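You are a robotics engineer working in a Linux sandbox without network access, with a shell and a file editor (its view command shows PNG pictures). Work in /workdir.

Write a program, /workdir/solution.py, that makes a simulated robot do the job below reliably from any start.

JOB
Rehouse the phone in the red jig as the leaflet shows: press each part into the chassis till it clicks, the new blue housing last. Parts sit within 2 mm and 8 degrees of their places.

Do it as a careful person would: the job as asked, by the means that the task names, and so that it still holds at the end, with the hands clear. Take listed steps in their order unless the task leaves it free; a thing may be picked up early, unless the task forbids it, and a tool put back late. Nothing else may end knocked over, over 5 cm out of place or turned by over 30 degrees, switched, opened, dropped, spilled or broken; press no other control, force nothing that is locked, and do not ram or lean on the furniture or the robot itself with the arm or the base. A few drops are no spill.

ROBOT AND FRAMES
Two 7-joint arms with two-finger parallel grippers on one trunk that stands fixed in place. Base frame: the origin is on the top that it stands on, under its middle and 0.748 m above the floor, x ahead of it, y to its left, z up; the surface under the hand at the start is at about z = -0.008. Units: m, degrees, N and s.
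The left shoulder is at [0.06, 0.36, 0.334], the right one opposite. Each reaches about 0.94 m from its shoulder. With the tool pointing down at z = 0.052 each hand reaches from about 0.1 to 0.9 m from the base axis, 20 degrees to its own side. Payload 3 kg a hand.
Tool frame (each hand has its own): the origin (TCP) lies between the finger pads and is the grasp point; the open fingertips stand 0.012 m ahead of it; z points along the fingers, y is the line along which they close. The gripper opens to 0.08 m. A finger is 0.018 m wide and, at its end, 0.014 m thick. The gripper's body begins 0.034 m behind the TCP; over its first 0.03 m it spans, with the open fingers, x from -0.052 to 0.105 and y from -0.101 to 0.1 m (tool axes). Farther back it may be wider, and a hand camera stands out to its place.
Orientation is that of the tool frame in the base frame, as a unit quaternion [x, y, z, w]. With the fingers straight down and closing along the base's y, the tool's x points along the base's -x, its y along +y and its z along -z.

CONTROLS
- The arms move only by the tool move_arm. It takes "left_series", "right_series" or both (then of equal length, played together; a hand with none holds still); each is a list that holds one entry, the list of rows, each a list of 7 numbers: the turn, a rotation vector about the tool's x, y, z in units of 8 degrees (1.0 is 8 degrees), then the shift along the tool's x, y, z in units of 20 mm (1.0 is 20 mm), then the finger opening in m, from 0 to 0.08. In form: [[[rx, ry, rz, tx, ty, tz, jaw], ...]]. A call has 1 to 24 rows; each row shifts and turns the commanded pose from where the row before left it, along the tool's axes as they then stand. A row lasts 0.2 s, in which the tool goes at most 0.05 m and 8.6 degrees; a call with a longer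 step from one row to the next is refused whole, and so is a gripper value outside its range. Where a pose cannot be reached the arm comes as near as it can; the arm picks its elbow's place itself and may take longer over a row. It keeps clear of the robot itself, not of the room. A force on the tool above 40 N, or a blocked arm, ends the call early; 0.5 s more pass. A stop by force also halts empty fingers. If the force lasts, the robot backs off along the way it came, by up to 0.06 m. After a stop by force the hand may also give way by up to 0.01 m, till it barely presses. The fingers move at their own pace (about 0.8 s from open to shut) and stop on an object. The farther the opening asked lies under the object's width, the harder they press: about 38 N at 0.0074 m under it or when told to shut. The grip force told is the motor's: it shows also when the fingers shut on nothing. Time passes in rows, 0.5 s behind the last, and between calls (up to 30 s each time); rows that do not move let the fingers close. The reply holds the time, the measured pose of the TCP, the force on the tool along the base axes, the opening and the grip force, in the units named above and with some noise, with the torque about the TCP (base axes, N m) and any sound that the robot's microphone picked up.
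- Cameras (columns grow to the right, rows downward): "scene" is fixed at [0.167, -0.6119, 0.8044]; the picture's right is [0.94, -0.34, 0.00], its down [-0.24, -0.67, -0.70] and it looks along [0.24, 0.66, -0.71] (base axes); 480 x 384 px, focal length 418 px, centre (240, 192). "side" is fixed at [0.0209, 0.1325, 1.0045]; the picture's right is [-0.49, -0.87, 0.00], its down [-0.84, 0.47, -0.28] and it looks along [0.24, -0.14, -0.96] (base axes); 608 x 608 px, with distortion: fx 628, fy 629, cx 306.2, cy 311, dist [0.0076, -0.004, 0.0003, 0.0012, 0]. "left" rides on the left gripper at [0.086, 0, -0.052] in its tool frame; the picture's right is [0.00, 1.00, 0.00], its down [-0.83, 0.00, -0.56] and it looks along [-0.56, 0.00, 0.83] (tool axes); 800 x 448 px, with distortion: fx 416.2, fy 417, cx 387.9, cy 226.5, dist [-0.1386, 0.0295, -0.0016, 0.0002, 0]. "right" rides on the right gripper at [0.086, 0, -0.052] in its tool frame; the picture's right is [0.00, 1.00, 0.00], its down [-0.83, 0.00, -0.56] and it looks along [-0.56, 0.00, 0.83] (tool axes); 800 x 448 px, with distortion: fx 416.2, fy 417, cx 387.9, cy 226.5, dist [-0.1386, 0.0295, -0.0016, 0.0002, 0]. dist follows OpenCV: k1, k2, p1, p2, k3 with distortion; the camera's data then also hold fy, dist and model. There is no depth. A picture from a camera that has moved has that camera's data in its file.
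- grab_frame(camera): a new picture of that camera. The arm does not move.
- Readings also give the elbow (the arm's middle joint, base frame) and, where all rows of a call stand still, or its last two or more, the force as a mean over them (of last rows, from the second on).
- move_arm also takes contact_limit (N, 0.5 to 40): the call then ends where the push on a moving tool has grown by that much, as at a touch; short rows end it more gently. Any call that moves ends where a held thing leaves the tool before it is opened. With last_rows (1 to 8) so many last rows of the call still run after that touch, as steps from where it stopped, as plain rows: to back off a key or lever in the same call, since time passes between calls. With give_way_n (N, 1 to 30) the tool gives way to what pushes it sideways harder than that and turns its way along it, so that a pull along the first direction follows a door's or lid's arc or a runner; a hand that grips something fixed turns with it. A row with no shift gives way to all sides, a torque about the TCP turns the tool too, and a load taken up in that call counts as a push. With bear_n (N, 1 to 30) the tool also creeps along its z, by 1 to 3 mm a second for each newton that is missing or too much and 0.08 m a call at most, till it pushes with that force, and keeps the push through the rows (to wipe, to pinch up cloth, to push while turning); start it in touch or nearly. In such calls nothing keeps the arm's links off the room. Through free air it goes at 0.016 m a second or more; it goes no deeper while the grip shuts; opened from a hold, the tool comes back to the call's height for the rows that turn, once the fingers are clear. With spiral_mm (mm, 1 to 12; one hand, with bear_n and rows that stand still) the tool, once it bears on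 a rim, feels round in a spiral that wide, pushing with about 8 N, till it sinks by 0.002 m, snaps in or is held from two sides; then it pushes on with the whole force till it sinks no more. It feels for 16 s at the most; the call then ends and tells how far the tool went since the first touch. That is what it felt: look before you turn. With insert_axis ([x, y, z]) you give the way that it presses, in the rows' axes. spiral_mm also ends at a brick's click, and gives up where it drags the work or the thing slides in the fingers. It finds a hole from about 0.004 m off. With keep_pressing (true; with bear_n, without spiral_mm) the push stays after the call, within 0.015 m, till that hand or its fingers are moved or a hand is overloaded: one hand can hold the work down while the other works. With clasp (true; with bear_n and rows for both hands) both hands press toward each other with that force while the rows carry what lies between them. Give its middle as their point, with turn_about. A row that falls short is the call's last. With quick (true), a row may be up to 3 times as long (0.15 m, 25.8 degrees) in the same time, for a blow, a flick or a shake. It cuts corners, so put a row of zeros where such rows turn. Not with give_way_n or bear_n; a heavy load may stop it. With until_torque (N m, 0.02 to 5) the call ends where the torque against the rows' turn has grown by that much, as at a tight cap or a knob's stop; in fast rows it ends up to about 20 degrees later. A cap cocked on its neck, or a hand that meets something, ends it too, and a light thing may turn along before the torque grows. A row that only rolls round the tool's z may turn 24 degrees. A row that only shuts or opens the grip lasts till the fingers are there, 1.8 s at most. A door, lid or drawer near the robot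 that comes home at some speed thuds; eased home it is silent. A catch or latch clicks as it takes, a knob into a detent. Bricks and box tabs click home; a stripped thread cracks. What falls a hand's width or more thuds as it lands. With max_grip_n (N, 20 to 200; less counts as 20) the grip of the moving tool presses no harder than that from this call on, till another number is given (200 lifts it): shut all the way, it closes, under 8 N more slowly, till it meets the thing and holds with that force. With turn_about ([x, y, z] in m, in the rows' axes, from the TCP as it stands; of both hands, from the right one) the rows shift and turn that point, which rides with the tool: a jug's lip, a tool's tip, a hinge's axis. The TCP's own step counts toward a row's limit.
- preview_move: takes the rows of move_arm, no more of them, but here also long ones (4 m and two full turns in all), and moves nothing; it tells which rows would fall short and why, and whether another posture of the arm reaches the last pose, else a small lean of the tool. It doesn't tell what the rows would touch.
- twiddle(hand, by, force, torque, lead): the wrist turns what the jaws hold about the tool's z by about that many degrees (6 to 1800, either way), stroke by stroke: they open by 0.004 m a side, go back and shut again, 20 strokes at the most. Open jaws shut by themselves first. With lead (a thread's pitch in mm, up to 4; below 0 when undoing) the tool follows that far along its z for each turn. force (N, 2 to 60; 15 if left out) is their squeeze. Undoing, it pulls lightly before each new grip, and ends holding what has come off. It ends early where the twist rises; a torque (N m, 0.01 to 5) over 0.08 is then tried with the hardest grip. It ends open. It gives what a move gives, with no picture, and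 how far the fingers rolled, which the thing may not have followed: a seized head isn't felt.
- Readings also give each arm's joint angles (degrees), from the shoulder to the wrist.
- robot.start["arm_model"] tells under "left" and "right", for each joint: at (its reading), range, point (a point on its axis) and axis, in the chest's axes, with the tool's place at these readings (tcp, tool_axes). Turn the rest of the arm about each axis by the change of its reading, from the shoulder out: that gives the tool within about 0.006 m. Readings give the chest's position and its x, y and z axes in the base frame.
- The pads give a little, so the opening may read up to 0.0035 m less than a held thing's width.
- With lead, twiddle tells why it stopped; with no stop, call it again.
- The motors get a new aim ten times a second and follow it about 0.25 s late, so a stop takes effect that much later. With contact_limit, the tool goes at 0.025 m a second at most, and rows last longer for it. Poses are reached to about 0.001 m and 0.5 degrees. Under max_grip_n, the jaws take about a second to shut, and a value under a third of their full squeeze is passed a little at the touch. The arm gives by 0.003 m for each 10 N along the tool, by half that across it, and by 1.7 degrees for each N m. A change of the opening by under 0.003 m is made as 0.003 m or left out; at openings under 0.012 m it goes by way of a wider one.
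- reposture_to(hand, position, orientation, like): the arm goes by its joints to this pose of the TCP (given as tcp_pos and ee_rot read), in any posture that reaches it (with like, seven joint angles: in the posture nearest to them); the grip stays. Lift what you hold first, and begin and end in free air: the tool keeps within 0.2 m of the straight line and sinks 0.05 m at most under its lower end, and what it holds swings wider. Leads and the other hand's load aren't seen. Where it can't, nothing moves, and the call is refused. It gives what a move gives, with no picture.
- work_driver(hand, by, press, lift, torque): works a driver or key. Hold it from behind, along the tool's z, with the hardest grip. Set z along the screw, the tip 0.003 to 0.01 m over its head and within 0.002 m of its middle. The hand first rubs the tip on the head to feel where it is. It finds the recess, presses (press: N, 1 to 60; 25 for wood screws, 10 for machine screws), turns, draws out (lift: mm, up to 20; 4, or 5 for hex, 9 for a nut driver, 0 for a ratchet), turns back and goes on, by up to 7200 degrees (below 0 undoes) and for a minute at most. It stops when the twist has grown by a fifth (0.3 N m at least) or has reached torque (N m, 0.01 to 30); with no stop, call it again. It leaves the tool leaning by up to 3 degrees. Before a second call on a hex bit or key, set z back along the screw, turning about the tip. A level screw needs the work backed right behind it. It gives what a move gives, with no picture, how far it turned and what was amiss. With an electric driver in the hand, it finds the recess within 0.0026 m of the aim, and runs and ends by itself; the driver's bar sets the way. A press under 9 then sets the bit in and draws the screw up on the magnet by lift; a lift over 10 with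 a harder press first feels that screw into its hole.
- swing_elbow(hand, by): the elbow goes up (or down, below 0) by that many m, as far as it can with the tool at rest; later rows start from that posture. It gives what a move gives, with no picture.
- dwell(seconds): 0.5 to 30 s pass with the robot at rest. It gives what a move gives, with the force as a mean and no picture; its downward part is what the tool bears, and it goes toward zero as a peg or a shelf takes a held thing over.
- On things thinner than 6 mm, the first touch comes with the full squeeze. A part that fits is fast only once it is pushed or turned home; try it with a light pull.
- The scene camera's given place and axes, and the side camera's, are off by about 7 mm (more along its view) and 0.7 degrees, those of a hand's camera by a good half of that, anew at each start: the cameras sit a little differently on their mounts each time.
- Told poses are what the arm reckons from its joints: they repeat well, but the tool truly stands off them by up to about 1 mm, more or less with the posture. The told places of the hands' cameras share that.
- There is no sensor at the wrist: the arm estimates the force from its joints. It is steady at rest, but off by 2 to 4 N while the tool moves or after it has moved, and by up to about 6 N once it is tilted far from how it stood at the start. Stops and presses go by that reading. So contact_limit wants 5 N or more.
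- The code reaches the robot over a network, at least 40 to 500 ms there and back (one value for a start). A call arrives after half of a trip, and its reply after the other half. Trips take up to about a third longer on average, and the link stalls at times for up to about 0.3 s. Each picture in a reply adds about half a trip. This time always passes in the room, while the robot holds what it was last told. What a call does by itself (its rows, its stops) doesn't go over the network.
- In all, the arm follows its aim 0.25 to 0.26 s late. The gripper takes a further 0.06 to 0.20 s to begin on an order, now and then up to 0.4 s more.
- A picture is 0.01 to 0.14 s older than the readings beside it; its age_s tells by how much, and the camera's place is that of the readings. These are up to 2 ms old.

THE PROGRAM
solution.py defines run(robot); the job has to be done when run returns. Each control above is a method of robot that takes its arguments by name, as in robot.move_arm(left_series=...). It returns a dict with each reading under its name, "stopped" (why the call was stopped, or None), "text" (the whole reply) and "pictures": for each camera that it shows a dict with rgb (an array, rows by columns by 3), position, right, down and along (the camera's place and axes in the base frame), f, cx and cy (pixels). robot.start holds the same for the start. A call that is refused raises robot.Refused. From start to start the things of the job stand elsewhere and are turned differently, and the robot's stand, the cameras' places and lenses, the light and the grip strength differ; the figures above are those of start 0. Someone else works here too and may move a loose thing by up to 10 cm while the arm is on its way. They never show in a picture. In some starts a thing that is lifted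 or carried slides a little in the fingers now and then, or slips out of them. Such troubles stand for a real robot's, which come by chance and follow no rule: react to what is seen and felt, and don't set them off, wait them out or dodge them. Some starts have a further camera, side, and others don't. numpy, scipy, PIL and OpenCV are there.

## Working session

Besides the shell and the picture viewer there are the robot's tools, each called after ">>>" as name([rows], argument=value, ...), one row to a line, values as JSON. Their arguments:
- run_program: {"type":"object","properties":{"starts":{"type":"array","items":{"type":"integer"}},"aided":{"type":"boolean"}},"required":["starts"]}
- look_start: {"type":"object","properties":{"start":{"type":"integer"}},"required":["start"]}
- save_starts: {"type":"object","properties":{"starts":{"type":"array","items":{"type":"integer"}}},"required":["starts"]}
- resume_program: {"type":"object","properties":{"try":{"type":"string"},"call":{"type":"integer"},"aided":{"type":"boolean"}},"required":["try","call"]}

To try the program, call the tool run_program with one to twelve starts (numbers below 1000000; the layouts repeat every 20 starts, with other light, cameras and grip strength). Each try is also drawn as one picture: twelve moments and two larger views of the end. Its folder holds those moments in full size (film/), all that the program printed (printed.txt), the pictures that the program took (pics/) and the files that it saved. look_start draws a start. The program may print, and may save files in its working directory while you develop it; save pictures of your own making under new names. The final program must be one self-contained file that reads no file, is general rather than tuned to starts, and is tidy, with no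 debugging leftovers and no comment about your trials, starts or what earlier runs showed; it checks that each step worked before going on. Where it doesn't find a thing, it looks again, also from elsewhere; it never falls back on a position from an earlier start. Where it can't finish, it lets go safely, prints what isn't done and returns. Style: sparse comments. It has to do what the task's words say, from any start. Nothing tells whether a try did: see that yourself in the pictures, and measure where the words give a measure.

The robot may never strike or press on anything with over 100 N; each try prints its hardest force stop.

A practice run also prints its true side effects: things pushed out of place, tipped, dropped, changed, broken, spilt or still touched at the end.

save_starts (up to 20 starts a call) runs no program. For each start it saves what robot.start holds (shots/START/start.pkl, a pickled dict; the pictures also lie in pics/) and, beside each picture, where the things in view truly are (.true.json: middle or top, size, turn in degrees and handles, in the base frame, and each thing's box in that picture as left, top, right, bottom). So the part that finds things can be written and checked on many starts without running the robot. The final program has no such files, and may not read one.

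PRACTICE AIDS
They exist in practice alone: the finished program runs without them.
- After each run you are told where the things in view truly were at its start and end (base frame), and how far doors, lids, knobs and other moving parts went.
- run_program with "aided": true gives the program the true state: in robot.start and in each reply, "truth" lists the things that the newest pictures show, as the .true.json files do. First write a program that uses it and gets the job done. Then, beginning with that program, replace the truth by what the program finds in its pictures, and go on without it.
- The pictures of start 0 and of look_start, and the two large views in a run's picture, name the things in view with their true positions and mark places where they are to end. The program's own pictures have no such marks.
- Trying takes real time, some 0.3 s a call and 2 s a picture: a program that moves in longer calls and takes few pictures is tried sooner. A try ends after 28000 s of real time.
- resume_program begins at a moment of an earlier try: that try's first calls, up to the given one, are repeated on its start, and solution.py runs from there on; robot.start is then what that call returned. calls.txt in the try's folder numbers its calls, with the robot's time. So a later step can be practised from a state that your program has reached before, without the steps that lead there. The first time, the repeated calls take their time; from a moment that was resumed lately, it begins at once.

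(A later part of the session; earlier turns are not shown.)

View /workdir/v/all_scene.jpg

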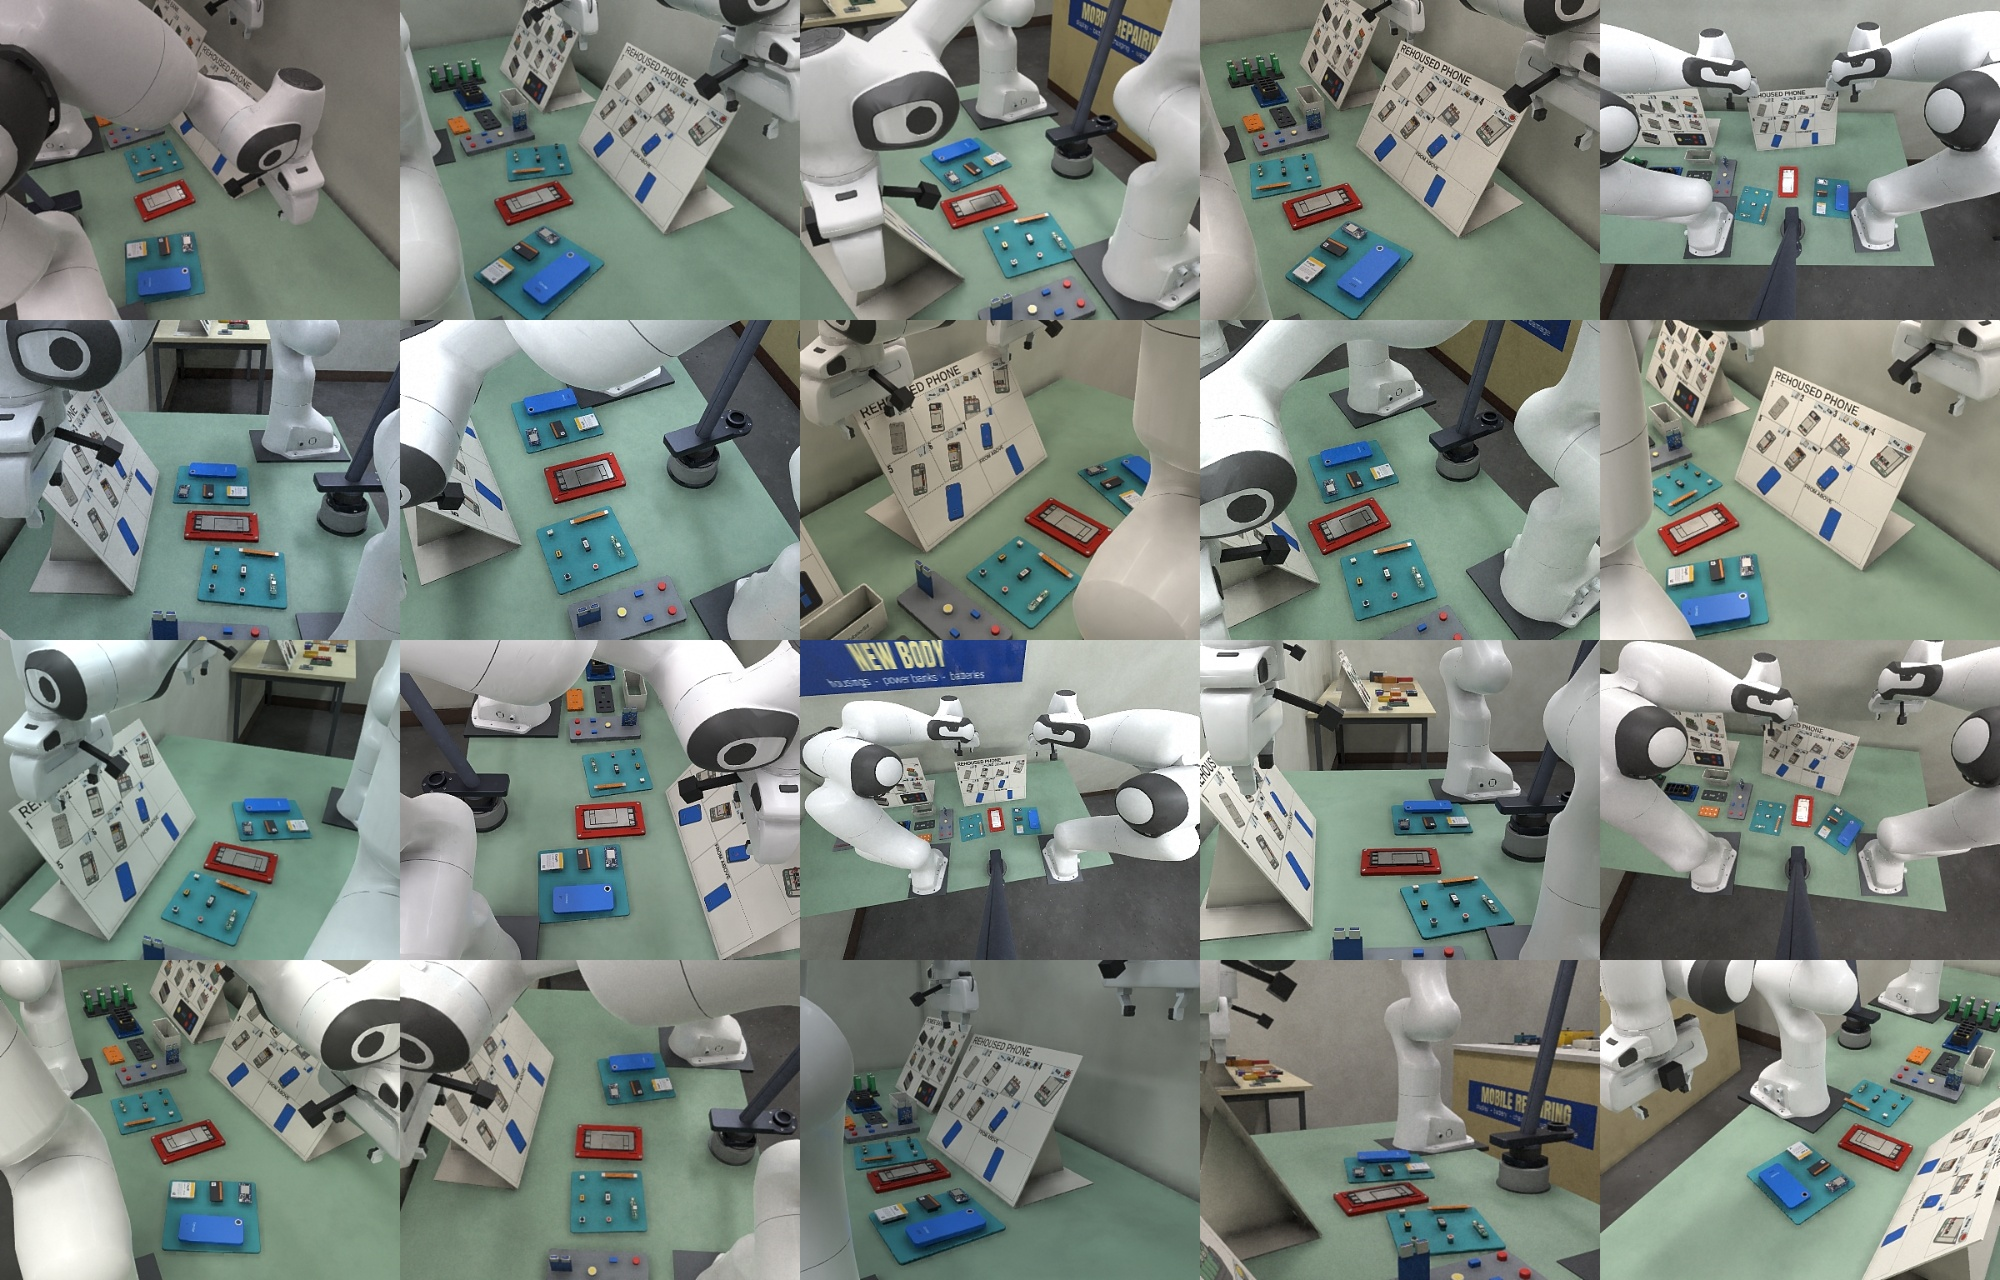

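```bash
cd /workdir; mkdir -p dev; cat > dev/lib0.py <<'E'
import numpy as np, cv2, pickle
from scipy.spatial.transform import Rotation as Rot

def down(yaw, pitch=0.0, roll=0.0):
    return (Rot.from_euler('z', yaw, degrees=True) * Rot.from_euler('y', pitch, degrees=True) * Rot.from_euler('x', roll, degrees=True)).as_matrix() @ np.diag([-1., 1, -1])

class Arm:
    def __init__(s, robot, name):
        s.robot, s.name = robot, name
        s.take(robot.start); s.jaw = s.gap
    def take(s, r):
        s.r = r
        s.p = np.array(r[s.name + '_tcp_pos']); s.R = Rot.from_quat(r[s.name + '_ee_rot']).as_matrix()
        s.gap = r[s.name + '_finger_gap']; s.f = np.array(r[s.name + '_ft_force'])
    def rows(s, rows, **k):
        r = s.robot.move_arm(**{s.name + '_series': [[list(map(float, x)) for x in rows]]}, **k)
        s.take(r); return r
    def go(s, p=None, R=None, jaw=None, step=0.04, hold=0, **k):
        p = s.p if p is None else np.array(p, float); R = s.R if R is None else R
        if jaw is not None: s.jaw = jaw
        rv = Rot.from_matrix(s.R.T @ R).as_rotvec(); d = p - s.p
        n = max(1, int(np.ceil(max(np.linalg.norm(d) / step, np.degrees(np.linalg.norm(rv)) / 8))))
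        rows = []
        for i in range(n):
            Ri = s.R @ Rot.from_rotvec(rv * i / n).as_matrix()
            rows.append([*np.degrees(rv) / n / 8, *(Ri.T @ d) / n / 0.02, s.jaw])
        rows += [[0] * 6 + [s.jaw]] * hold
        for i in range(0, len(rows), 24):
            r = s.rows(rows[i:i + 24], **k)
            if r['stopped']: print('STOP', r['stopped']); break
        print(s.name, 'go', np.round(p, 4), 'err', np.round((s.p - p) * 1000, 2), np.round(Rot.from_matrix(R.T @ s.R).as_rotvec(degrees=True), 2), 'f', s.f, 'pics', list(r['pictures']))
        return r
LOG = []
def snap(a, tag):
    r = a.robot.grab_frame(camera=a.name)
    pic = r['pictures'][a.name]
    LOG.append(dict(tag=tag, hand=a.name, pic=pic, p=a.p, R=a.R, r={k: v for k, v in r.items() if k != 'pictures'}))
    return r
def dump(): pickle.dump(LOG, open('log.pkl', 'wb'))
E
cat dev/lib0.py - > solution.py <<'E'
def run(robot):
    L, R = Arm(robot, 'left'), Arm(robot, 'right')
    r = R.go([0.40, -0.25, 0.33]); print(r['text']); print(r.keys())
    R.go([0.30, -0.3, 0.33], down(0))
    L.go([0.40, 0.27, 0.35], down(0))
    L.go([0.38, 0.135, 0.30], down(10, -22)); r = snap(L, 'leaf'); print(r['text']); print(r.keys())
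    for y in (0.24, 0.06):
        L.go([0.47 - (y - .15) * .176, y, 0.27], down(10, -22)); snap(L, 'leaf')
    for y in (0.06, 0.24):
        L.go([0.425 - (y - .15) * .176, y, 0.19], down(10, -22)); snap(L, 'leaf')
    L.go([0.30, 0.17, 0.15], down(0, 20)); snap(L, 'small')
    L.go([0.32, 0.17, 0.08], down(0, 0)); snap(L, 'small')
    L.go([0.26, 0.0, 0.10], down(0, 30)); snap(L, 'jig')
    L.go([0.31, 0.0, 0.06], down(0, 0)); r = snap(L, 'jig')
    print(r.get('truth'))
    L.go([0.30, 0.2, 0.2], down(0, 0))
    R.go([0.25, -0.2, 0.15], down(0, 15)); snap(R, 'large')
    R.go([0.28, -0.17, 0.08], down(0, 0)); snap(R, 'large')
    dump()
E
```

```text
(no output)
```

>>> run_program(starts=[0], aided=true)

```text
start 0: the program ran to its end; ended at 28 s after 26 calls; force stops 0; side effects: none; picture: runs/003_start0/film.png
truly, at the start (base frame, m): blue logic board middle [0.3, -0.16, 0.007], turned -104.0 degrees; green socket board middle [0.242, 0.191, 0.007], turned -85.0 degrees; square camera middle [0.351, 0.222, 0.008], turned -87.0 degrees; gold earpiece middle [0.353, 0.172, 0.007], turned -89.0 degrees; white headphone jack middle [0.356, 0.122, 0.008], turned -84.0 degrees; round vibration motor middle [0.296, 0.219, 0.007], turned -86.0 degrees; long loudspeaker middle [0.299, 0.169, 0.007], turned -88.0 degrees; orange link strip middle [0.273, 0.113, 0.007], turned -90.0 degrees; black board shield middle [0.241, -0.149, 0.007], turned -99.0 degrees; small phone battery middle [0.174, -0.136, 0.008], turned -101.0 degrees; new blue housing middle [0.216, -0.24, 0.009], turned -103.0 degrees; phone leaflet middle [0.529, 0.156, 0.125], turned -80.0 degrees; large parts mat middle [0.225, -0.195, 0.002], turned -101.0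 degrees; stripped phone chassis middle [0.287, 0.001, 0.005], turned -84.0 degrees; blue charging board middle [0.339, 0.316, 0.034], turned -84.0 degrees
truly, at the end (base frame, m): blue logic board middle [0.3, -0.16, 0.007], turned -104.0 degrees; green socket board middle [0.242, 0.191, 0.007], turned -85.0 degrees; square camera middle [0.351, 0.222, 0.008], turned -87.0 degrees; gold earpiece middle [0.353, 0.172, 0.007], turned -89.0 degrees; white headphone jack middle [0.356, 0.122, 0.008], turned -84.0 degrees; round vibration motor middle [0.296, 0.219, 0.007], turned -86.0 degrees; long loudspeaker middle [0.299, 0.169, 0.007], turned -88.0 degrees; orange link strip middle [0.273, 0.113, 0.007], turned -90.0 degrees; black board shield middle [0.241, -0.149, 0.007], turned -99.0 degrees; small phone battery middle [0.174, -0.136, 0.008], turned -101.0 degrees; new blue housing middle [0.216, -0.24, 0.009], turned -103.0 degrees; large parts mat middle [0.225, -0.195, 0.002], turned -101.0 degrees; stripped phone chassis middle [0.287, 0.001, 0.005], turned -84.0 degrees; blue charging board middle [0.339, 0.316, 0.034], turned -84.0 degrees; small parts mat middle [0.299, 0.169, -0.002], turned -87.0 degrees; blue port bung middle [0.243, 0.285, 0.01], turned -84.0 degrees
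ket board', 'centre': [0.242, 0.191, 0.007], 'size': [0.051, 0.011, 0.004], 'yaw': -85.0, 'tilt': 0, 'foot_top_z': [0.005, 0.009]}, {'name': 'square camera', 'centre': [0.351, 0.222, 0.008], 'size': [0.01, 0.01, 0.007], 'yaw': -87.0, 'tilt': 0, 'foot_top_z': [0.005, 0.012]}, {'name': 'gold earpiece', 'centre': [0.353, 0.172, 0.007], 'size': [0.014, 0.01, 0.005], 'yaw': -89.0, 'tilt': 0, 'foot_top_z': [0.005, 0.01]}, {'name': 'white headphone jack', 'centre': [0.356, 0.122, 0.008], 'size': [0.008, 0.01, 0.005], 'yaw': -84.0, 'tilt': 0, 'foot_top_z': [0.005, 0.01]}, {'name': 'round vibration motor', 'centre': [0.296, 0.219, 0.007], 'size': [0.01, 0.01, 0.004], 'yaw': -86.0, 'tilt': 0, 'foot_top_z': [0.005, 0.009]}, {'name': 'long loudspeaker', 'centre': [0.299, 0.169, 0.007], 'size': [0.028, 0.01, 0.005], 'yaw': -88.0, 'tilt': 0, 'foot_top_z': [0.005, 0.01]}, {'name': 'orange link strip', 'centre': [0.273, 0.113, 0.007], 'size': [0.009, 0.079, 0.004], 'yaw': -90.0, 'tilt': 0, 'foot_top_z': [0.005, 0.009]}, {'name': 'black board shield', 'centre': [0.241, -0.149, 0.007], 'size': [0.051, 0.027, 0.005], 'yaw': -99.0, 'tilt': 0, 'foot_top_z': [0.005, 0.01]}, {'name': 'small phone battery', 'centre': [0.174, -0.136, 0.008], 'size': [0.04, 0.048, 0.006], 'yaw': -101.0, 'tilt': 0, 'foot_top_z': [0.005, 0.011]}, {'name': 'new blue housing', 'centre': [0.216, -0.24, 0.009], 'size': [0.058, 0.123, 0.008], 'yaw': -103.0, 'tilt': 0, 'foot_top_z': [0.005, 0.013]}, {'name': 'stripped phone chassis', 'centre': [0.287, 0.001, 0.005], 'size': [0.058, 0.123, 0.006], 'yaw': -84.0, 'tilt': 0, 'foot_top_z': [0.002, 0.007]}, {'name': 'small parts mat', 'centre': [0.299, 0.169, -0.002], 'size': [0.145, 0.16, 0.013], 'yaw': -87.0, 'tilt': 0, 'foot_top_z': [-0.008, 0.005]}, {'name': 'large parts mat',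 'centre': [0.225, -0.195, 0.002], 'size': [0.17, 0.185, 0.02], 'yaw': -101.0, 'tilt': 0, 'foot_top_z': [-0.008, 0.012]}, {'name': 'phone leaflet', 'centre': [0.529, 0.156, 0.125], 'size': [0.42, 0.193, 0.265], 'yaw': -80.0, 'tilt': 0, 'foot_top_z': [-0.008, 0.257]}, {'name': 'blue port bung', 'centre': [0.243, 0.285, 0.01], 'size': [0.009, 0.015, 0.012], 'yaw': -84.0, 'tilt': 0, 'foot_top_z': [0.003, 0.016]}]
left go [0.3 0.2 0.2] err [-1.2  0.9 -1.1] [ 0.23 -0.34 -0.11] f [ 0.9 -0.2 -1.2] pics []
right go [ 0.25 -0.2   0.15] err [-2.4 -0.5  1. ] [ 0.48  0.29 -0.17] f [-0.5  0.   1.2] pics []
right go [ 0.28 -0.17  0.08] err [ 0.1 -0.6 -0.4] [0.11 0.34 0.34] f [-0.5  1.9  0.2] pics []
```

```bash
cd /workdir; ls -R runs/003_start0; cut -c1-400 runs/003_start0/printed.txt; cat runs/003_start0/calls.txt | cut -c1-200
```

```text
runs/003_start0:
calls.txt
film
film.png
log.pkl
pics
printed.txt
solution.py

runs/003_start0/film:
00_0s.png
01_6s.png
02_6s.png
03_11s.png
04_11s.png
05_16s.png
06_16s.png
07_21s.png
08_21s.png
09_28s.png
10_28s.png
11_28s.png

runs/003_start0/pics:
000_left.json
000_left.png
000_right.json
000_right.png
000_scene.json
000_scene.png
000_side.json
000_side.png
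006_left.json
006_left.png
008_left.json
008_left.png
010_left.json
010_left.png
012_left.json
012_left.png
015_left.json
015_left.png
017_left.json
017_left.png
020_left.json
020_left.png
022_left.json
022_left.png
024_left.json
024_left.png
028_right.json
028_right.png
031_right.json
031_right.png
right go [ 0.4  -0.25  0.33] err [-0.7  0.1 -0.3] [-0.11 -0.23 -0.11] f [ 0.8  0.8 -0.8] pics []
clock: 1.2
left_tcp_pos: [0.6208, 0.2737, 0.3388]
left_ee_rot: [-0.001, 1.0, 0.001, 0.0]
left_ft_force: [0.6, -0.2, 0.5]
left_moment: [0.08, 0.03, -0.04]
left_finger_gap: 0.0799
left_gripper_force: 0.2
left_joint angles: [5.2, 3.1, 3.6, 113.7, -0.3, 63.3, 9.1]
left_elbow: [0.1581, 0.3459, 0.6448]
right_tcp_pos: [0.3993, -0.2499, 0.3297]
right_ee_rot: [0.001, 1.0, 0.001, 0.001]
right_ft_force: [0.8, 0.8, -0.8]
right_moment: [-0.13, 0.0, 0.04]
right_finger_gap: 0.0799
right_gripper_force: 0.1
right_joint angles: [8.9, -34.8, 8.5, 151.9, 5.5, 62.5, 13.5]
right_elbow: [-0.054, -0.3648, 0.6399]
right joints allow a turn about the tool's z of: [140.0, -280.0]
chest position: [-0.0001, 0.0, 0.334]
chest axes: [[1.0, 0.0, 0.0], [0.0, 1.0, 0.0], [0.0, 0.0, 1.0]]
dict_keys(['stopped', 'text', 'clock', 'left_tcp_pos', 'left_ee_rot', 'left_ft_force', 'left_moment', 'left_finger_gap', 'left_gripper_force', 'left_joint angles', 'left_elbow', 'right_tcp_pos', 'right_ee_rot', 'right_ft_force', 'right_moment', 'right_finger_gap', 'right_gripper_force', 'right_joint angles', 'right_elbow', "right joints allow a turn about the tool's z of", 'chest position', 'chest
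right go [ 0.3  -0.3   0.33] err [ 0.7 -0.3  0. ] [-0.23 -0.23  0.23] f [0.3 0.4 0.4] pics []
left go [0.4  0.27 0.35] err [-0.4  0.3 -0.1] [-0.11 -0.11 -0.23] f [ 0.6 -1.  -1. ] pics []
left go [0.38  0.135 0.3  ] err [-1.1 -1.   0.1] [0.21 0.14 0.14] f [ 1.6  0.4 -0.9] pics []
taken
dict_keys(['stopped', 'text', 'taken', 'truth', 'pictures'])
left go [0.4542 0.24   0.27  ] err [1.24 1.2  0.2 ] [0.19 0.03 0.03] f [ 2.3 -0.6 -0.1] pics []
left go [0.4858 0.06   0.27  ] err [-0.44 -1.1   0.  ] [-0.06 -0.24 -0.17] f [ 2.   0.2 -0.3] pics []
left go [0.4408 0.06   0.19  ] err [-0.24  0.9   0.2 ] [-0.2   0.11 -0.13] f [ 1.9  0.8 -0.2] pics []
left go [0.4092 0.24   0.19  ] err [-0.16 -0.1   0.  ] [0.48 0.04 0.32] f [ 1.8 -1.1 -0.3] pics []
left go [0.3  0.17 0.15] err [0.8 0.1 0.1] [-0.05  0.04 -0.36] f [ 0.   0.3 -1.1] pics []
left go [0.32 0.17 0.08] err [ 0.4  0.5 -0.5] [-0.34  0.23  0.23] f [-0.3  0.  -1. ] pics []
left go [0.26 0.   0.1 ] err [1.7 0.5 0.4] [ 0.28 -0.34 -0.16] f [ 0.4 -0.2 -2.3] pics []
left go [0.31 0.   0.06] err [-1.7 -0.6 -0.4] [-0.23  0.34  0.34] f [ 0.9  0.5 -2.5] pics []
[{'name': 'blue logic board', 'centre': [0.3, -0.16, 0.007], 'size': [0.051, 0.027, 0.004], 'yaw': -104.0, 'tilt': 0, 'foot_top_z': [0.005, 0.009]}, {'name': 'green socket board', 'centre': [0.242, 0.191, 0.007], 'size': [0.051, 0.011, 0.004], 'yaw': -85.0, 'tilt': 0, 'foot_top_z': [0.005, 0.009]}, {'name': 'square camera', 'centre': [0.351, 0.222, 0.008], 'size': [0.01, 0.01, 0.007], 'yaw': -87.0
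left go [0.3 0.2 0.2] err [-1.2  0.9 -1.1] [ 0.23 -0.34 -0.11] f [ 0.9 -0.2 -1.2] pics []
right go [ 0.25 -0.2   0.15] err [-2.4 -0.5  1. ] [ 0.48  0.29 -0.17] f [-0.5  0.   1.2] pics []
right go [ 0.28 -0.17  0.08] err [ 0.1 -0.6 -0.4] [0.11 0.34 0.34] f [-0.5  1.9  0.2] pics []
1 1.2 s move_arm
2 2.4 s move_arm
3 4.4 s move_arm
4 6.0 s move_arm
5 6.1 s grab_frame
6 7.6 s move_arm
7 7.7 s grab_frame
8 9.6 s move_arm
9 9.7 s grab_frame
10 11.0 s move_arm
11 11.1 s grab_frame
12 12.8 s move_arm
13 12.9 s grab_frame
14 14.9 s move_arm
15 15.0 s grab_frame
16 16.4 s move_arm
17 16.5 s grab_frame
18 19.0 s move_arm
19 19.1 s grab_frame
20 21.3 s move_arm
21 21.4 s grab_frame
22 23.9 s move_arm
23 25.9 s move_arm
24 26.0 s grab_frame
25 27.6 s move_arm
26 27.7 s grab_frame
```

```bash
cd /workdir; python3 -c "
import pickle,cv2,numpy as np
L=pickle.load(open('runs/003_start0/log.pkl','rb'))
im=[cv2.cvtColor(l['pic']['rgb'],cv2.COLOR_RGB2BGR)[::-1,::-1] for l in L]
cv2.imwrite('v/a.png',np.vstack([np.hstack([im[1],im[2]]),np.hstack([im[4],im[3]]),np.hstack([im[0],im[0]*0])]))
cv2.imwrite('v/b.png',np.vstack([np.hstack(im[5:7]),np.hstack(im[7:9]),np.hstack(im[9:11])]))
"
```

```text
(no output)
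```

View /workdir/v/a.png

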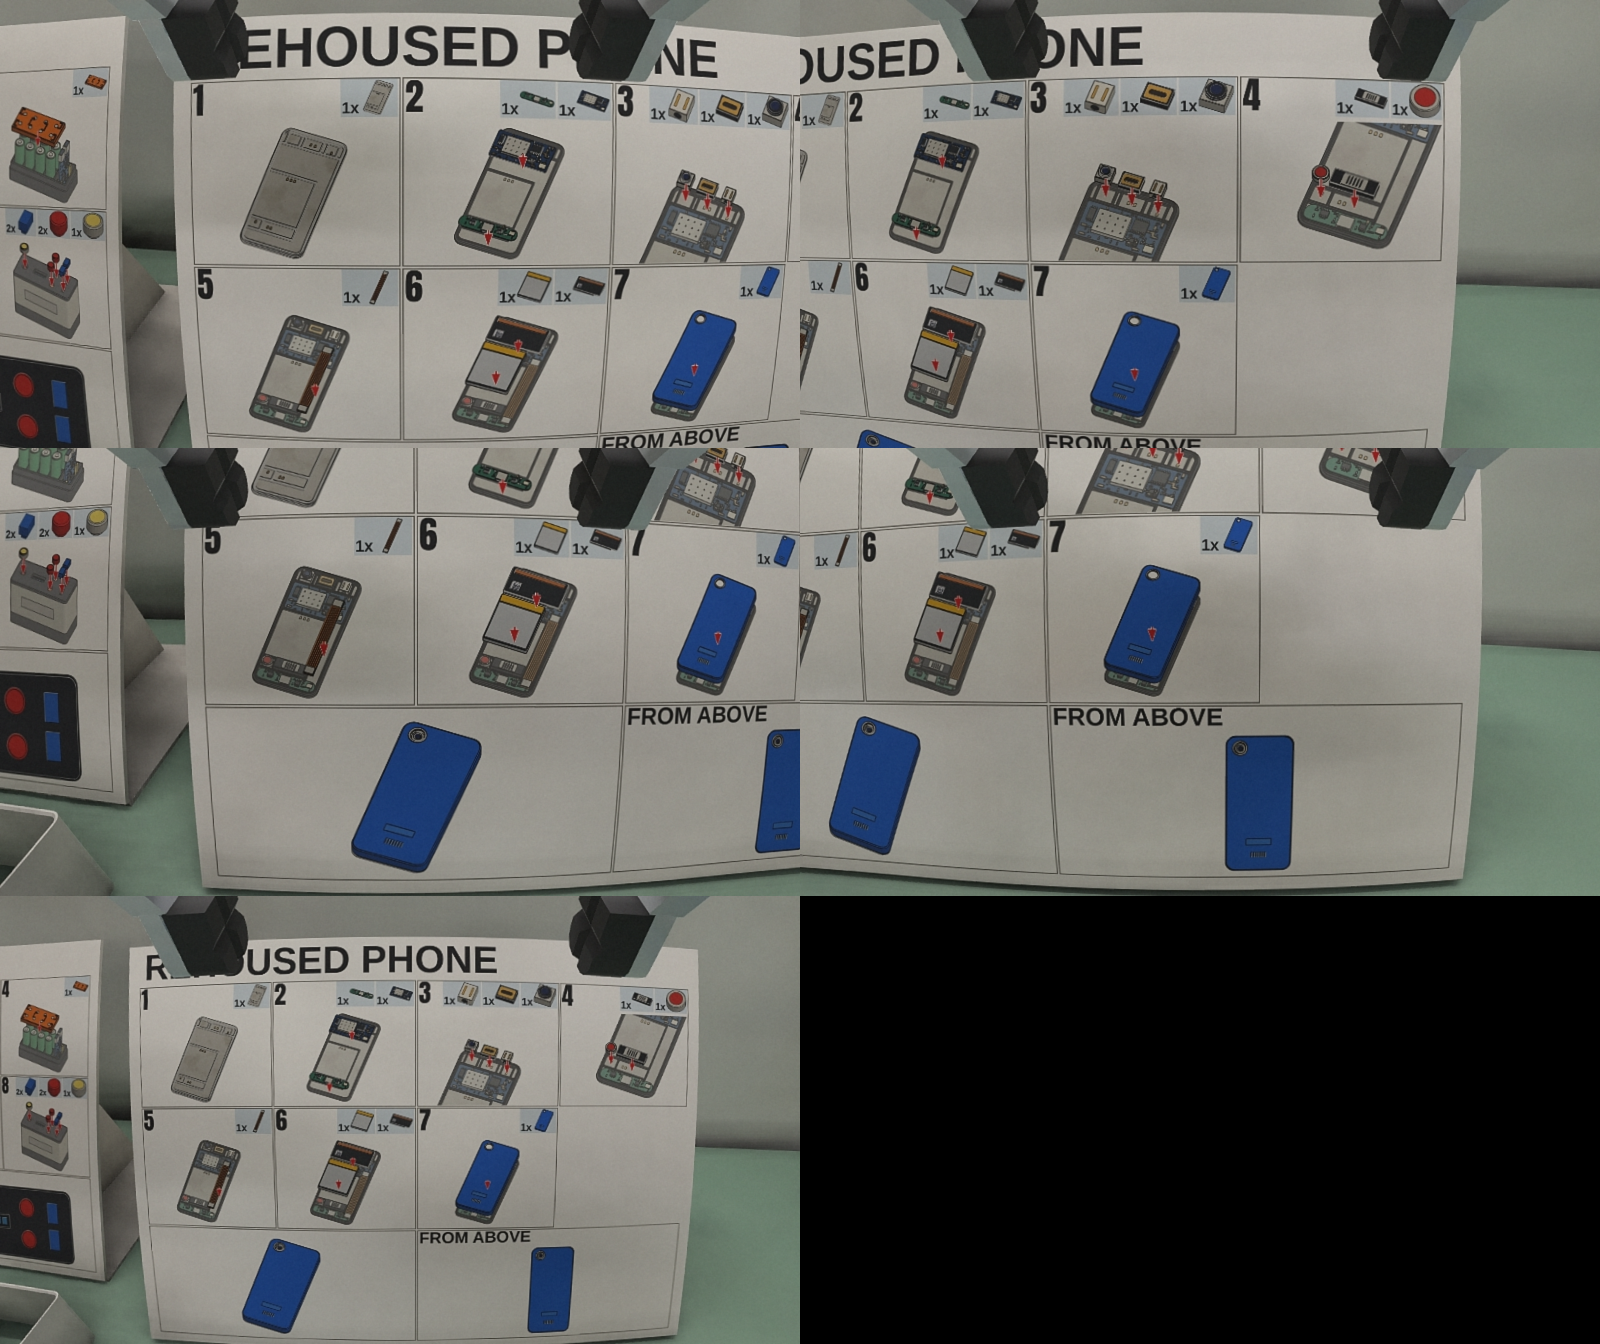

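View /workdir/v/b.png

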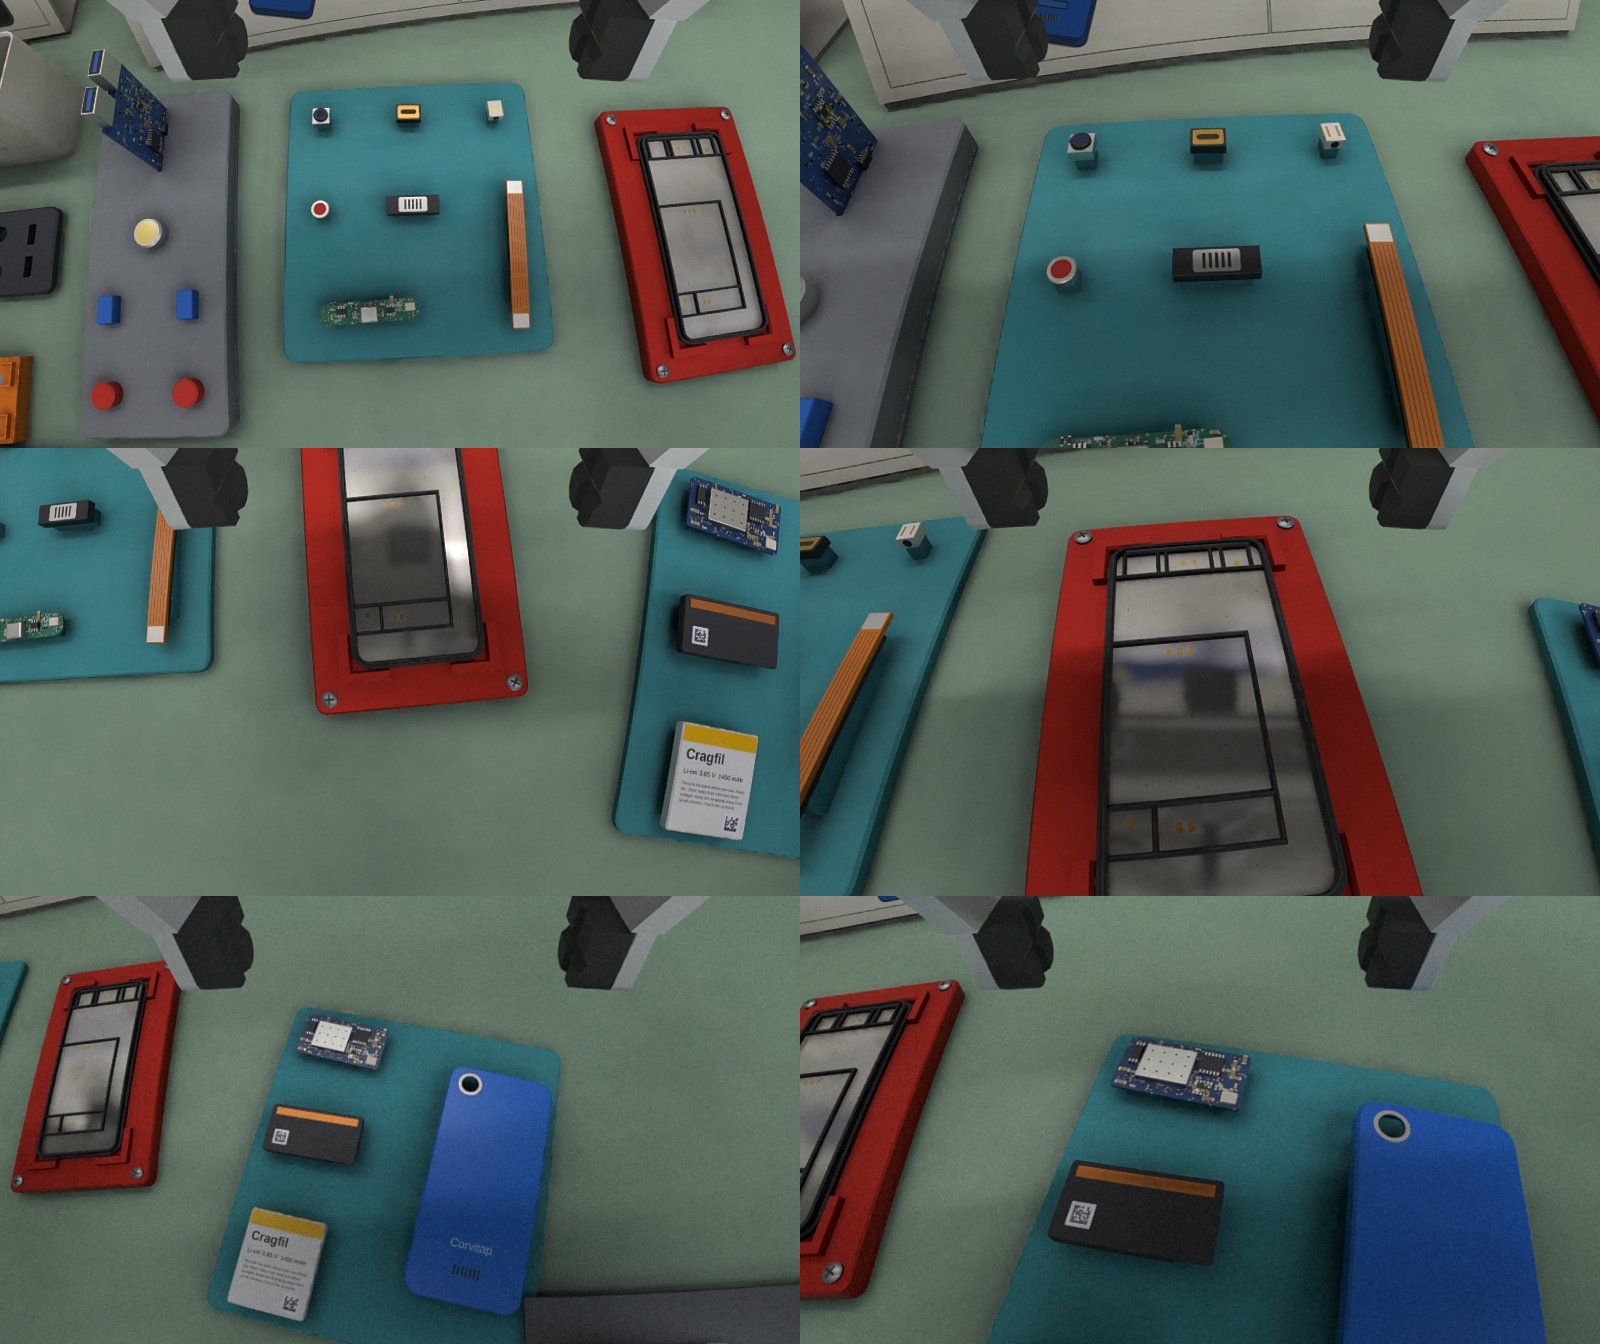

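View /workdir/runs/003_start0/film.png

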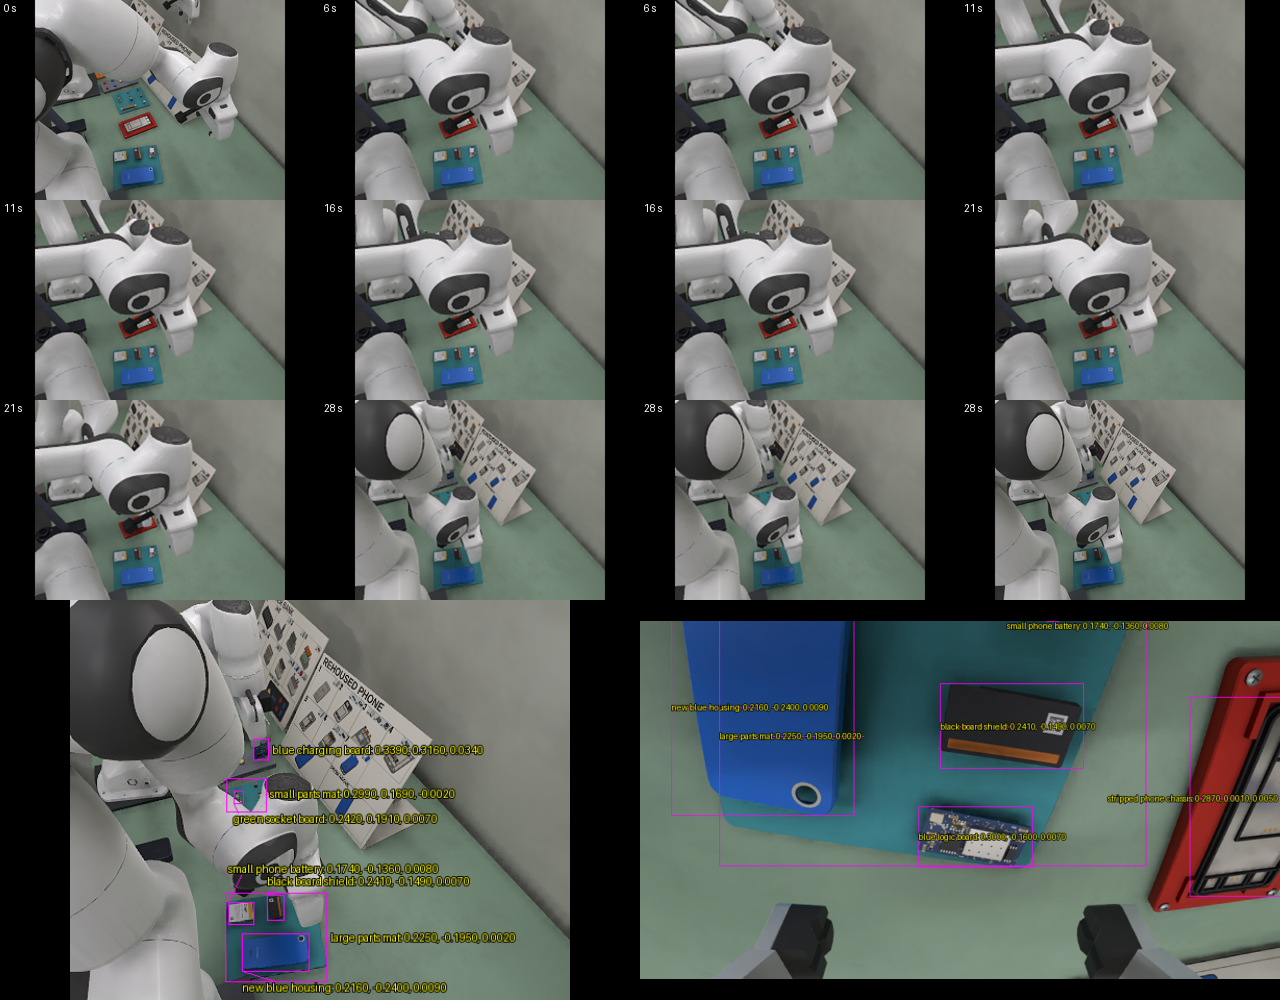

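```bash
cd /workdir; cat >> dev/lib0.py <<'E'
CAM = np.array([0.086, 0, -0.052]); ALONG = np.array([-0.56, 0, 0.83])
def aim(a, target, dist, R, up=0.0):
    ray = ALONG + up * np.array([0.83, 0, 0.56]); ray = ray / np.linalg.norm(ray)
    return a.go(np.array(target) - R @ (CAM + dist * ray), R, hold=2)
E
cat dev/lib0.py - > solution.py <<'E'
def run(robot):
    L, R = Arm(robot, 'left'), Arm(robot, 'right')
    R.go([0.40, -0.25, 0.33]); R.go([0.35, -0.35, 0.33], down(0))
    L.go([0.40, 0.27, 0.35], down(0))
    L.go([0.3, 0.15, 0.15], down(0))
    print('small moves')
    for k in range(3):
        L.rows([[0]*6+[.08]]*2); print(L.p, L.r['left_ee_rot'], L.f)
    for ax in (0, 1, 2):
        for d in (0.2, 0.2, 0.2, 0.2, -0.2, -0.2, -0.2, -0.2, 1, -1, 3, -3):
            row = [0]*6+[.08]; row[3+ax] = d/20
            p0 = L.p; L.rows([row]); print(ax, d, np.round(L.R.T @ (L.p-p0)*1000, 2), L.p, L.r['left_ee_rot'], L.f)
    J = np.array([0.287, 0.001, 0.006])
    for yaw, pitch, d in ((6, 34, .17), (6, 15, .16), (-40, 20, .15), (-84, 34, .13), (-84, 10, .12), (-84, 0, .105), (-130, 25, .15), (-40, 0, .14), (6, -10, .14), (50, 20, .15), (96, 30, .125), (96, 0, .105)):
        aim(L, J, d, down(yaw, pitch)); snap(L, 'jig')
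    for x in (.37, .345, .32, .295, .27):
        L.go([x, 0.001 + (x - .287) * .105, 0.03], down(6), hold=2); snap(L, 'jig')
    L.go([0.3, 0.1, 0.12], down(0))
    for n, p in (('jack', (.356, .122)), ('ear', (.353, .172)), ('speaker', (.299, .169)), ('strip', (.273, .113)), ('green', (.242, .185))):
        aim(L, [*p, .008], .105, down(0, 0)); snap(L, n)
    for n, p in (('green', (.242, .191)), ('motor', (.296, .20)), ('camera', (.351, .20)), ('strip', (.273, .113))):
        aim(L, [*p, .008], .125, down(0, 30)); snap(L, n)
    L.go([0.3, 0.15, 0.15], down(0))
    L.go([0.38, 0.135, 0.30], down(10, -22))
    for y in (0.22, 0.11, 0.02):
        L.go([0.515 - (y - .15) * .176, y, 0.275], down(10, -28), hold=1); snap(L, 'leaf')
    for y in (0.11, 0.2, 0.29):
        L.go([0.47 - (y - .15) * .176, y, 0.20], down(10, -28), hold=1); snap(L, 'leaf')
    L.go([0.35, 0.3, 0.25], down(0))
    R.go([0.28, -0.2, 0.15], down(0))
    for n, p, d in (('logic', (.3, -.16), .105), ('shield', (.241, -.149), .105), ('battery', (.174, -.136), .105), ('housing', (.216, -.24), .15)):
        aim(R, [*p, .009], d, down(-11, 0)); snap(R, n)
        aim(R, [*p, .009], d + .02, down(-11, 25)); snap(R, n)
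    dump()
E
```

```text
(no output)
```

>>> run_program(starts=[0], aided=true)

```text
start 0: the program ran to its end; ended at 130 s after 128 calls; force stops 0; side effects: none; picture: runs/004_start0/film.png
truly, at the start (base frame, m): blue logic board middle [0.3, -0.16, 0.007], turned -104.0 degrees; green socket board middle [0.242, 0.191, 0.007], turned -85.0 degrees; square camera middle [0.351, 0.222, 0.008], turned -87.0 degrees; gold earpiece middle [0.353, 0.172, 0.007], turned -89.0 degrees; white headphone jack middle [0.356, 0.122, 0.008], turned -84.0 degrees; round vibration motor middle [0.296, 0.219, 0.007], turned -86.0 degrees; long loudspeaker middle [0.299, 0.169, 0.007], turned -88.0 degrees; orange link strip middle [0.273, 0.113, 0.007], turned -90.0 degrees; black board shield middle [0.241, -0.149, 0.007], turned -99.0 degrees; small phone battery middle [0.174, -0.136, 0.008], turned -101.0 degrees; new blue housing middle [0.216, -0.24, 0.009], turned -103.0 degrees; phone leaflet middle [0.529, 0.156, 0.125], turned -80.0 degrees; large parts mat middle [0.225, -0.195, 0.002], turned -101.0 degrees; stripped phone chassis middle [0.287, 0.001, 0.005], turned -84.0 degrees; blue charging board middle [0.339, 0.316, 0.034], turned -84.0 degrees
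truly, at the end (base frame, m): blue logic board middle [0.3, -0.16, 0.007], turned -104.0 degrees; green socket board middle [0.242, 0.191, 0.007], turned -85.0 degrees; square camera middle [0.351, 0.222, 0.008], turned -87.0 degrees; gold earpiece middle [0.353, 0.172, 0.007], turned -89.0 degrees; white headphone jack middle [0.356, 0.122, 0.008], turned -84.0 degrees; round vibration motor middle [0.296, 0.219, 0.007], turned -86.0 degrees; long loudspeaker middle [0.299, 0.169, 0.007], turned -88.0 degrees; orange link strip middle [0.273, 0.113, 0.007], turned -90.0 degrees; black board shield middle [0.241, -0.149, 0.007], turned -99.0 degrees; small phone battery middle [0.174, -0.136, 0.008], turned -101.0 degrees; new blue housing middle [0.216, -0.24, 0.009], turned -103.0 degrees; large parts mat middle [0.225, -0.195, 0.002], turned -101.0 degrees; blue charging board middle [0.339, 0.316, 0.034], turned -84.0 degrees; silver torch lens middle [0.281, 0.312, 0.01], turned -84.0 degrees; blue port bung middle [0.243, 0.285, 0.01], turned -84.0 degrees; peg holder middle [0.271, 0.311, 0.0], turned -84.0 degrees
3 0.169  0.043 ] err [0.63 0.1  0.26] [-0.34 -0.11 -0.34] f [ 1.6 -0.7 -1.2] pics []
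left go [0.3003 0.113  0.043 ] err [-0.17 -0.7  -0.24] [0.23 0.11 0.34] f [ 1.3  0.5 -0.5] pics []
left go [0.2693 0.185  0.043 ] err [-0.57  1.1   0.46] [-0.34  0.   -0.34] f [ 0.3 -1.1 -0.5] pics []
left go [0.2817 0.191  0.0447] err [ 0.26 -0.2  -0.36] [-0.03 -0.09  0.11] f [-0.4 -1.  -1.1] pics []
left go [0.3357 0.2    0.0447] err [ 0.16 -0.3   0.34] [-0.06 -0.09  0.22] f [ 0.8  0.2 -1.9] pics []
left go [0.3907 0.2    0.0447] err [-0.34  0.2  -0.36] [-0.05  0.27 -0.25] f [-0.8 -1.  -1.4] pics []
left go [0.3127 0.113  0.0447] err [ 0.36 -0.3   0.04] [ 0.11 -0.09  0.03] f [ 0.9 -1.1 -1.9] pics []
left go [0.3  0.15 0.15] err [-0.6  0.7  0.2] [ 0.   -0.34  0.11] f [ 1.6 -0.6 -0.9] pics []
left go [0.38  0.135 0.3  ] err [ 1.5  0.1 -1.6] [-0.24  0.34 -0.24] f [ 0.8 -0.2 -0.3] pics []
left go [0.5027 0.22   0.275 ] err [-0.18 -0.1  -0.5 ] [0.3  0.03 0.23] f [ 1.9 -1.1 -0.9] pics []
left go [0.522 0.11  0.275] err [0.36 0.5  0.8 ] [0.13 0.13 0.04] f [ 1.  0. -1.] pics []
left go [0.5379 0.02   0.275 ] err [ 0.22 -0.1   0.2 ] [ 0.01 -0.13 -0.06] f [ 0.7 -0.1 -0.5] pics []
left go [0.477 0.11  0.2  ] err [ 0.86 -0.4  -0.1 ] [ 0.01 -0.13 -0.06] f [-0.1  0.  -0.7] pics []
left go [0.4612 0.2    0.2   ] err [-0.8 -0.5  0. ] [ 0.01 -0.13 -0.06] f [ 1.7 -0.8 -0.6] pics []
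left go [0.4454 0.29   0.2   ] err [-0.16 -0.4   0.4 ] [-0.09  0.33  0.21] f [2.8 0.  0.3] pics []
left go [0.35 0.3  0.25] err [-1.  -0.3 -0.1] [ 0.34 -0.11  0.11] f [ 1.6  0.  -0.6] pics []
right go [ 0.28 -0.2   0.15] err [-1.2 -2.3 -0.4] [0.46 0.23 0.  ] f [-0.8  0.8  1.6] pics []
right go [ 0.3268 -0.1652  0.044 ] err [0.03 1.   0.36] [-0.26 -0.32 -0.22] f [-0.4  1.7  1.2] pics []
right go [ 0.3357 -0.1669  0.049 ] err [-0.03 -0.06  0.11] [0.37 0.5  0.02] f [-1.1  1.9  1.9] pics []
right go [ 0.2678 -0.1542  0.044 ] err [-0.37  0.2  -0.74] [-0.15 -0.33  0.25] f [ 0.  -0.6  0.3] pics []
right go [ 0.2767 -0.1559  0.049 ] err [0.27 0.04 0.31] [ 0.15  0.3  -0.14] f [-0.4  1.5  0.9] pics []
right go [ 0.2008 -0.1412  0.044 ] err [ 0.33 -0.2  -0.84] [-0.24 -0.09 -0.09] f [-0.9  0.8  0.5] pics []
right go [ 0.2097 -0.1429  0.049 ] err [-0.43 -0.06  0.81] [ 0.05 -0.29  0.06] f [-1.1  0.5  2.2] pics []
right go [ 0.2181 -0.2404  0.0813] err [ -3.57  44.7  -14.54] [ 0.06 11.41  0.19] f [-2.9  2.2 -0.2] pics []
right go [ 0.2448 -0.2456  0.0934] err [-0.51  0.   -0.63] [ 0.23  0.29 -0.01] f [-1.1  2.3  2.2] pics []
```

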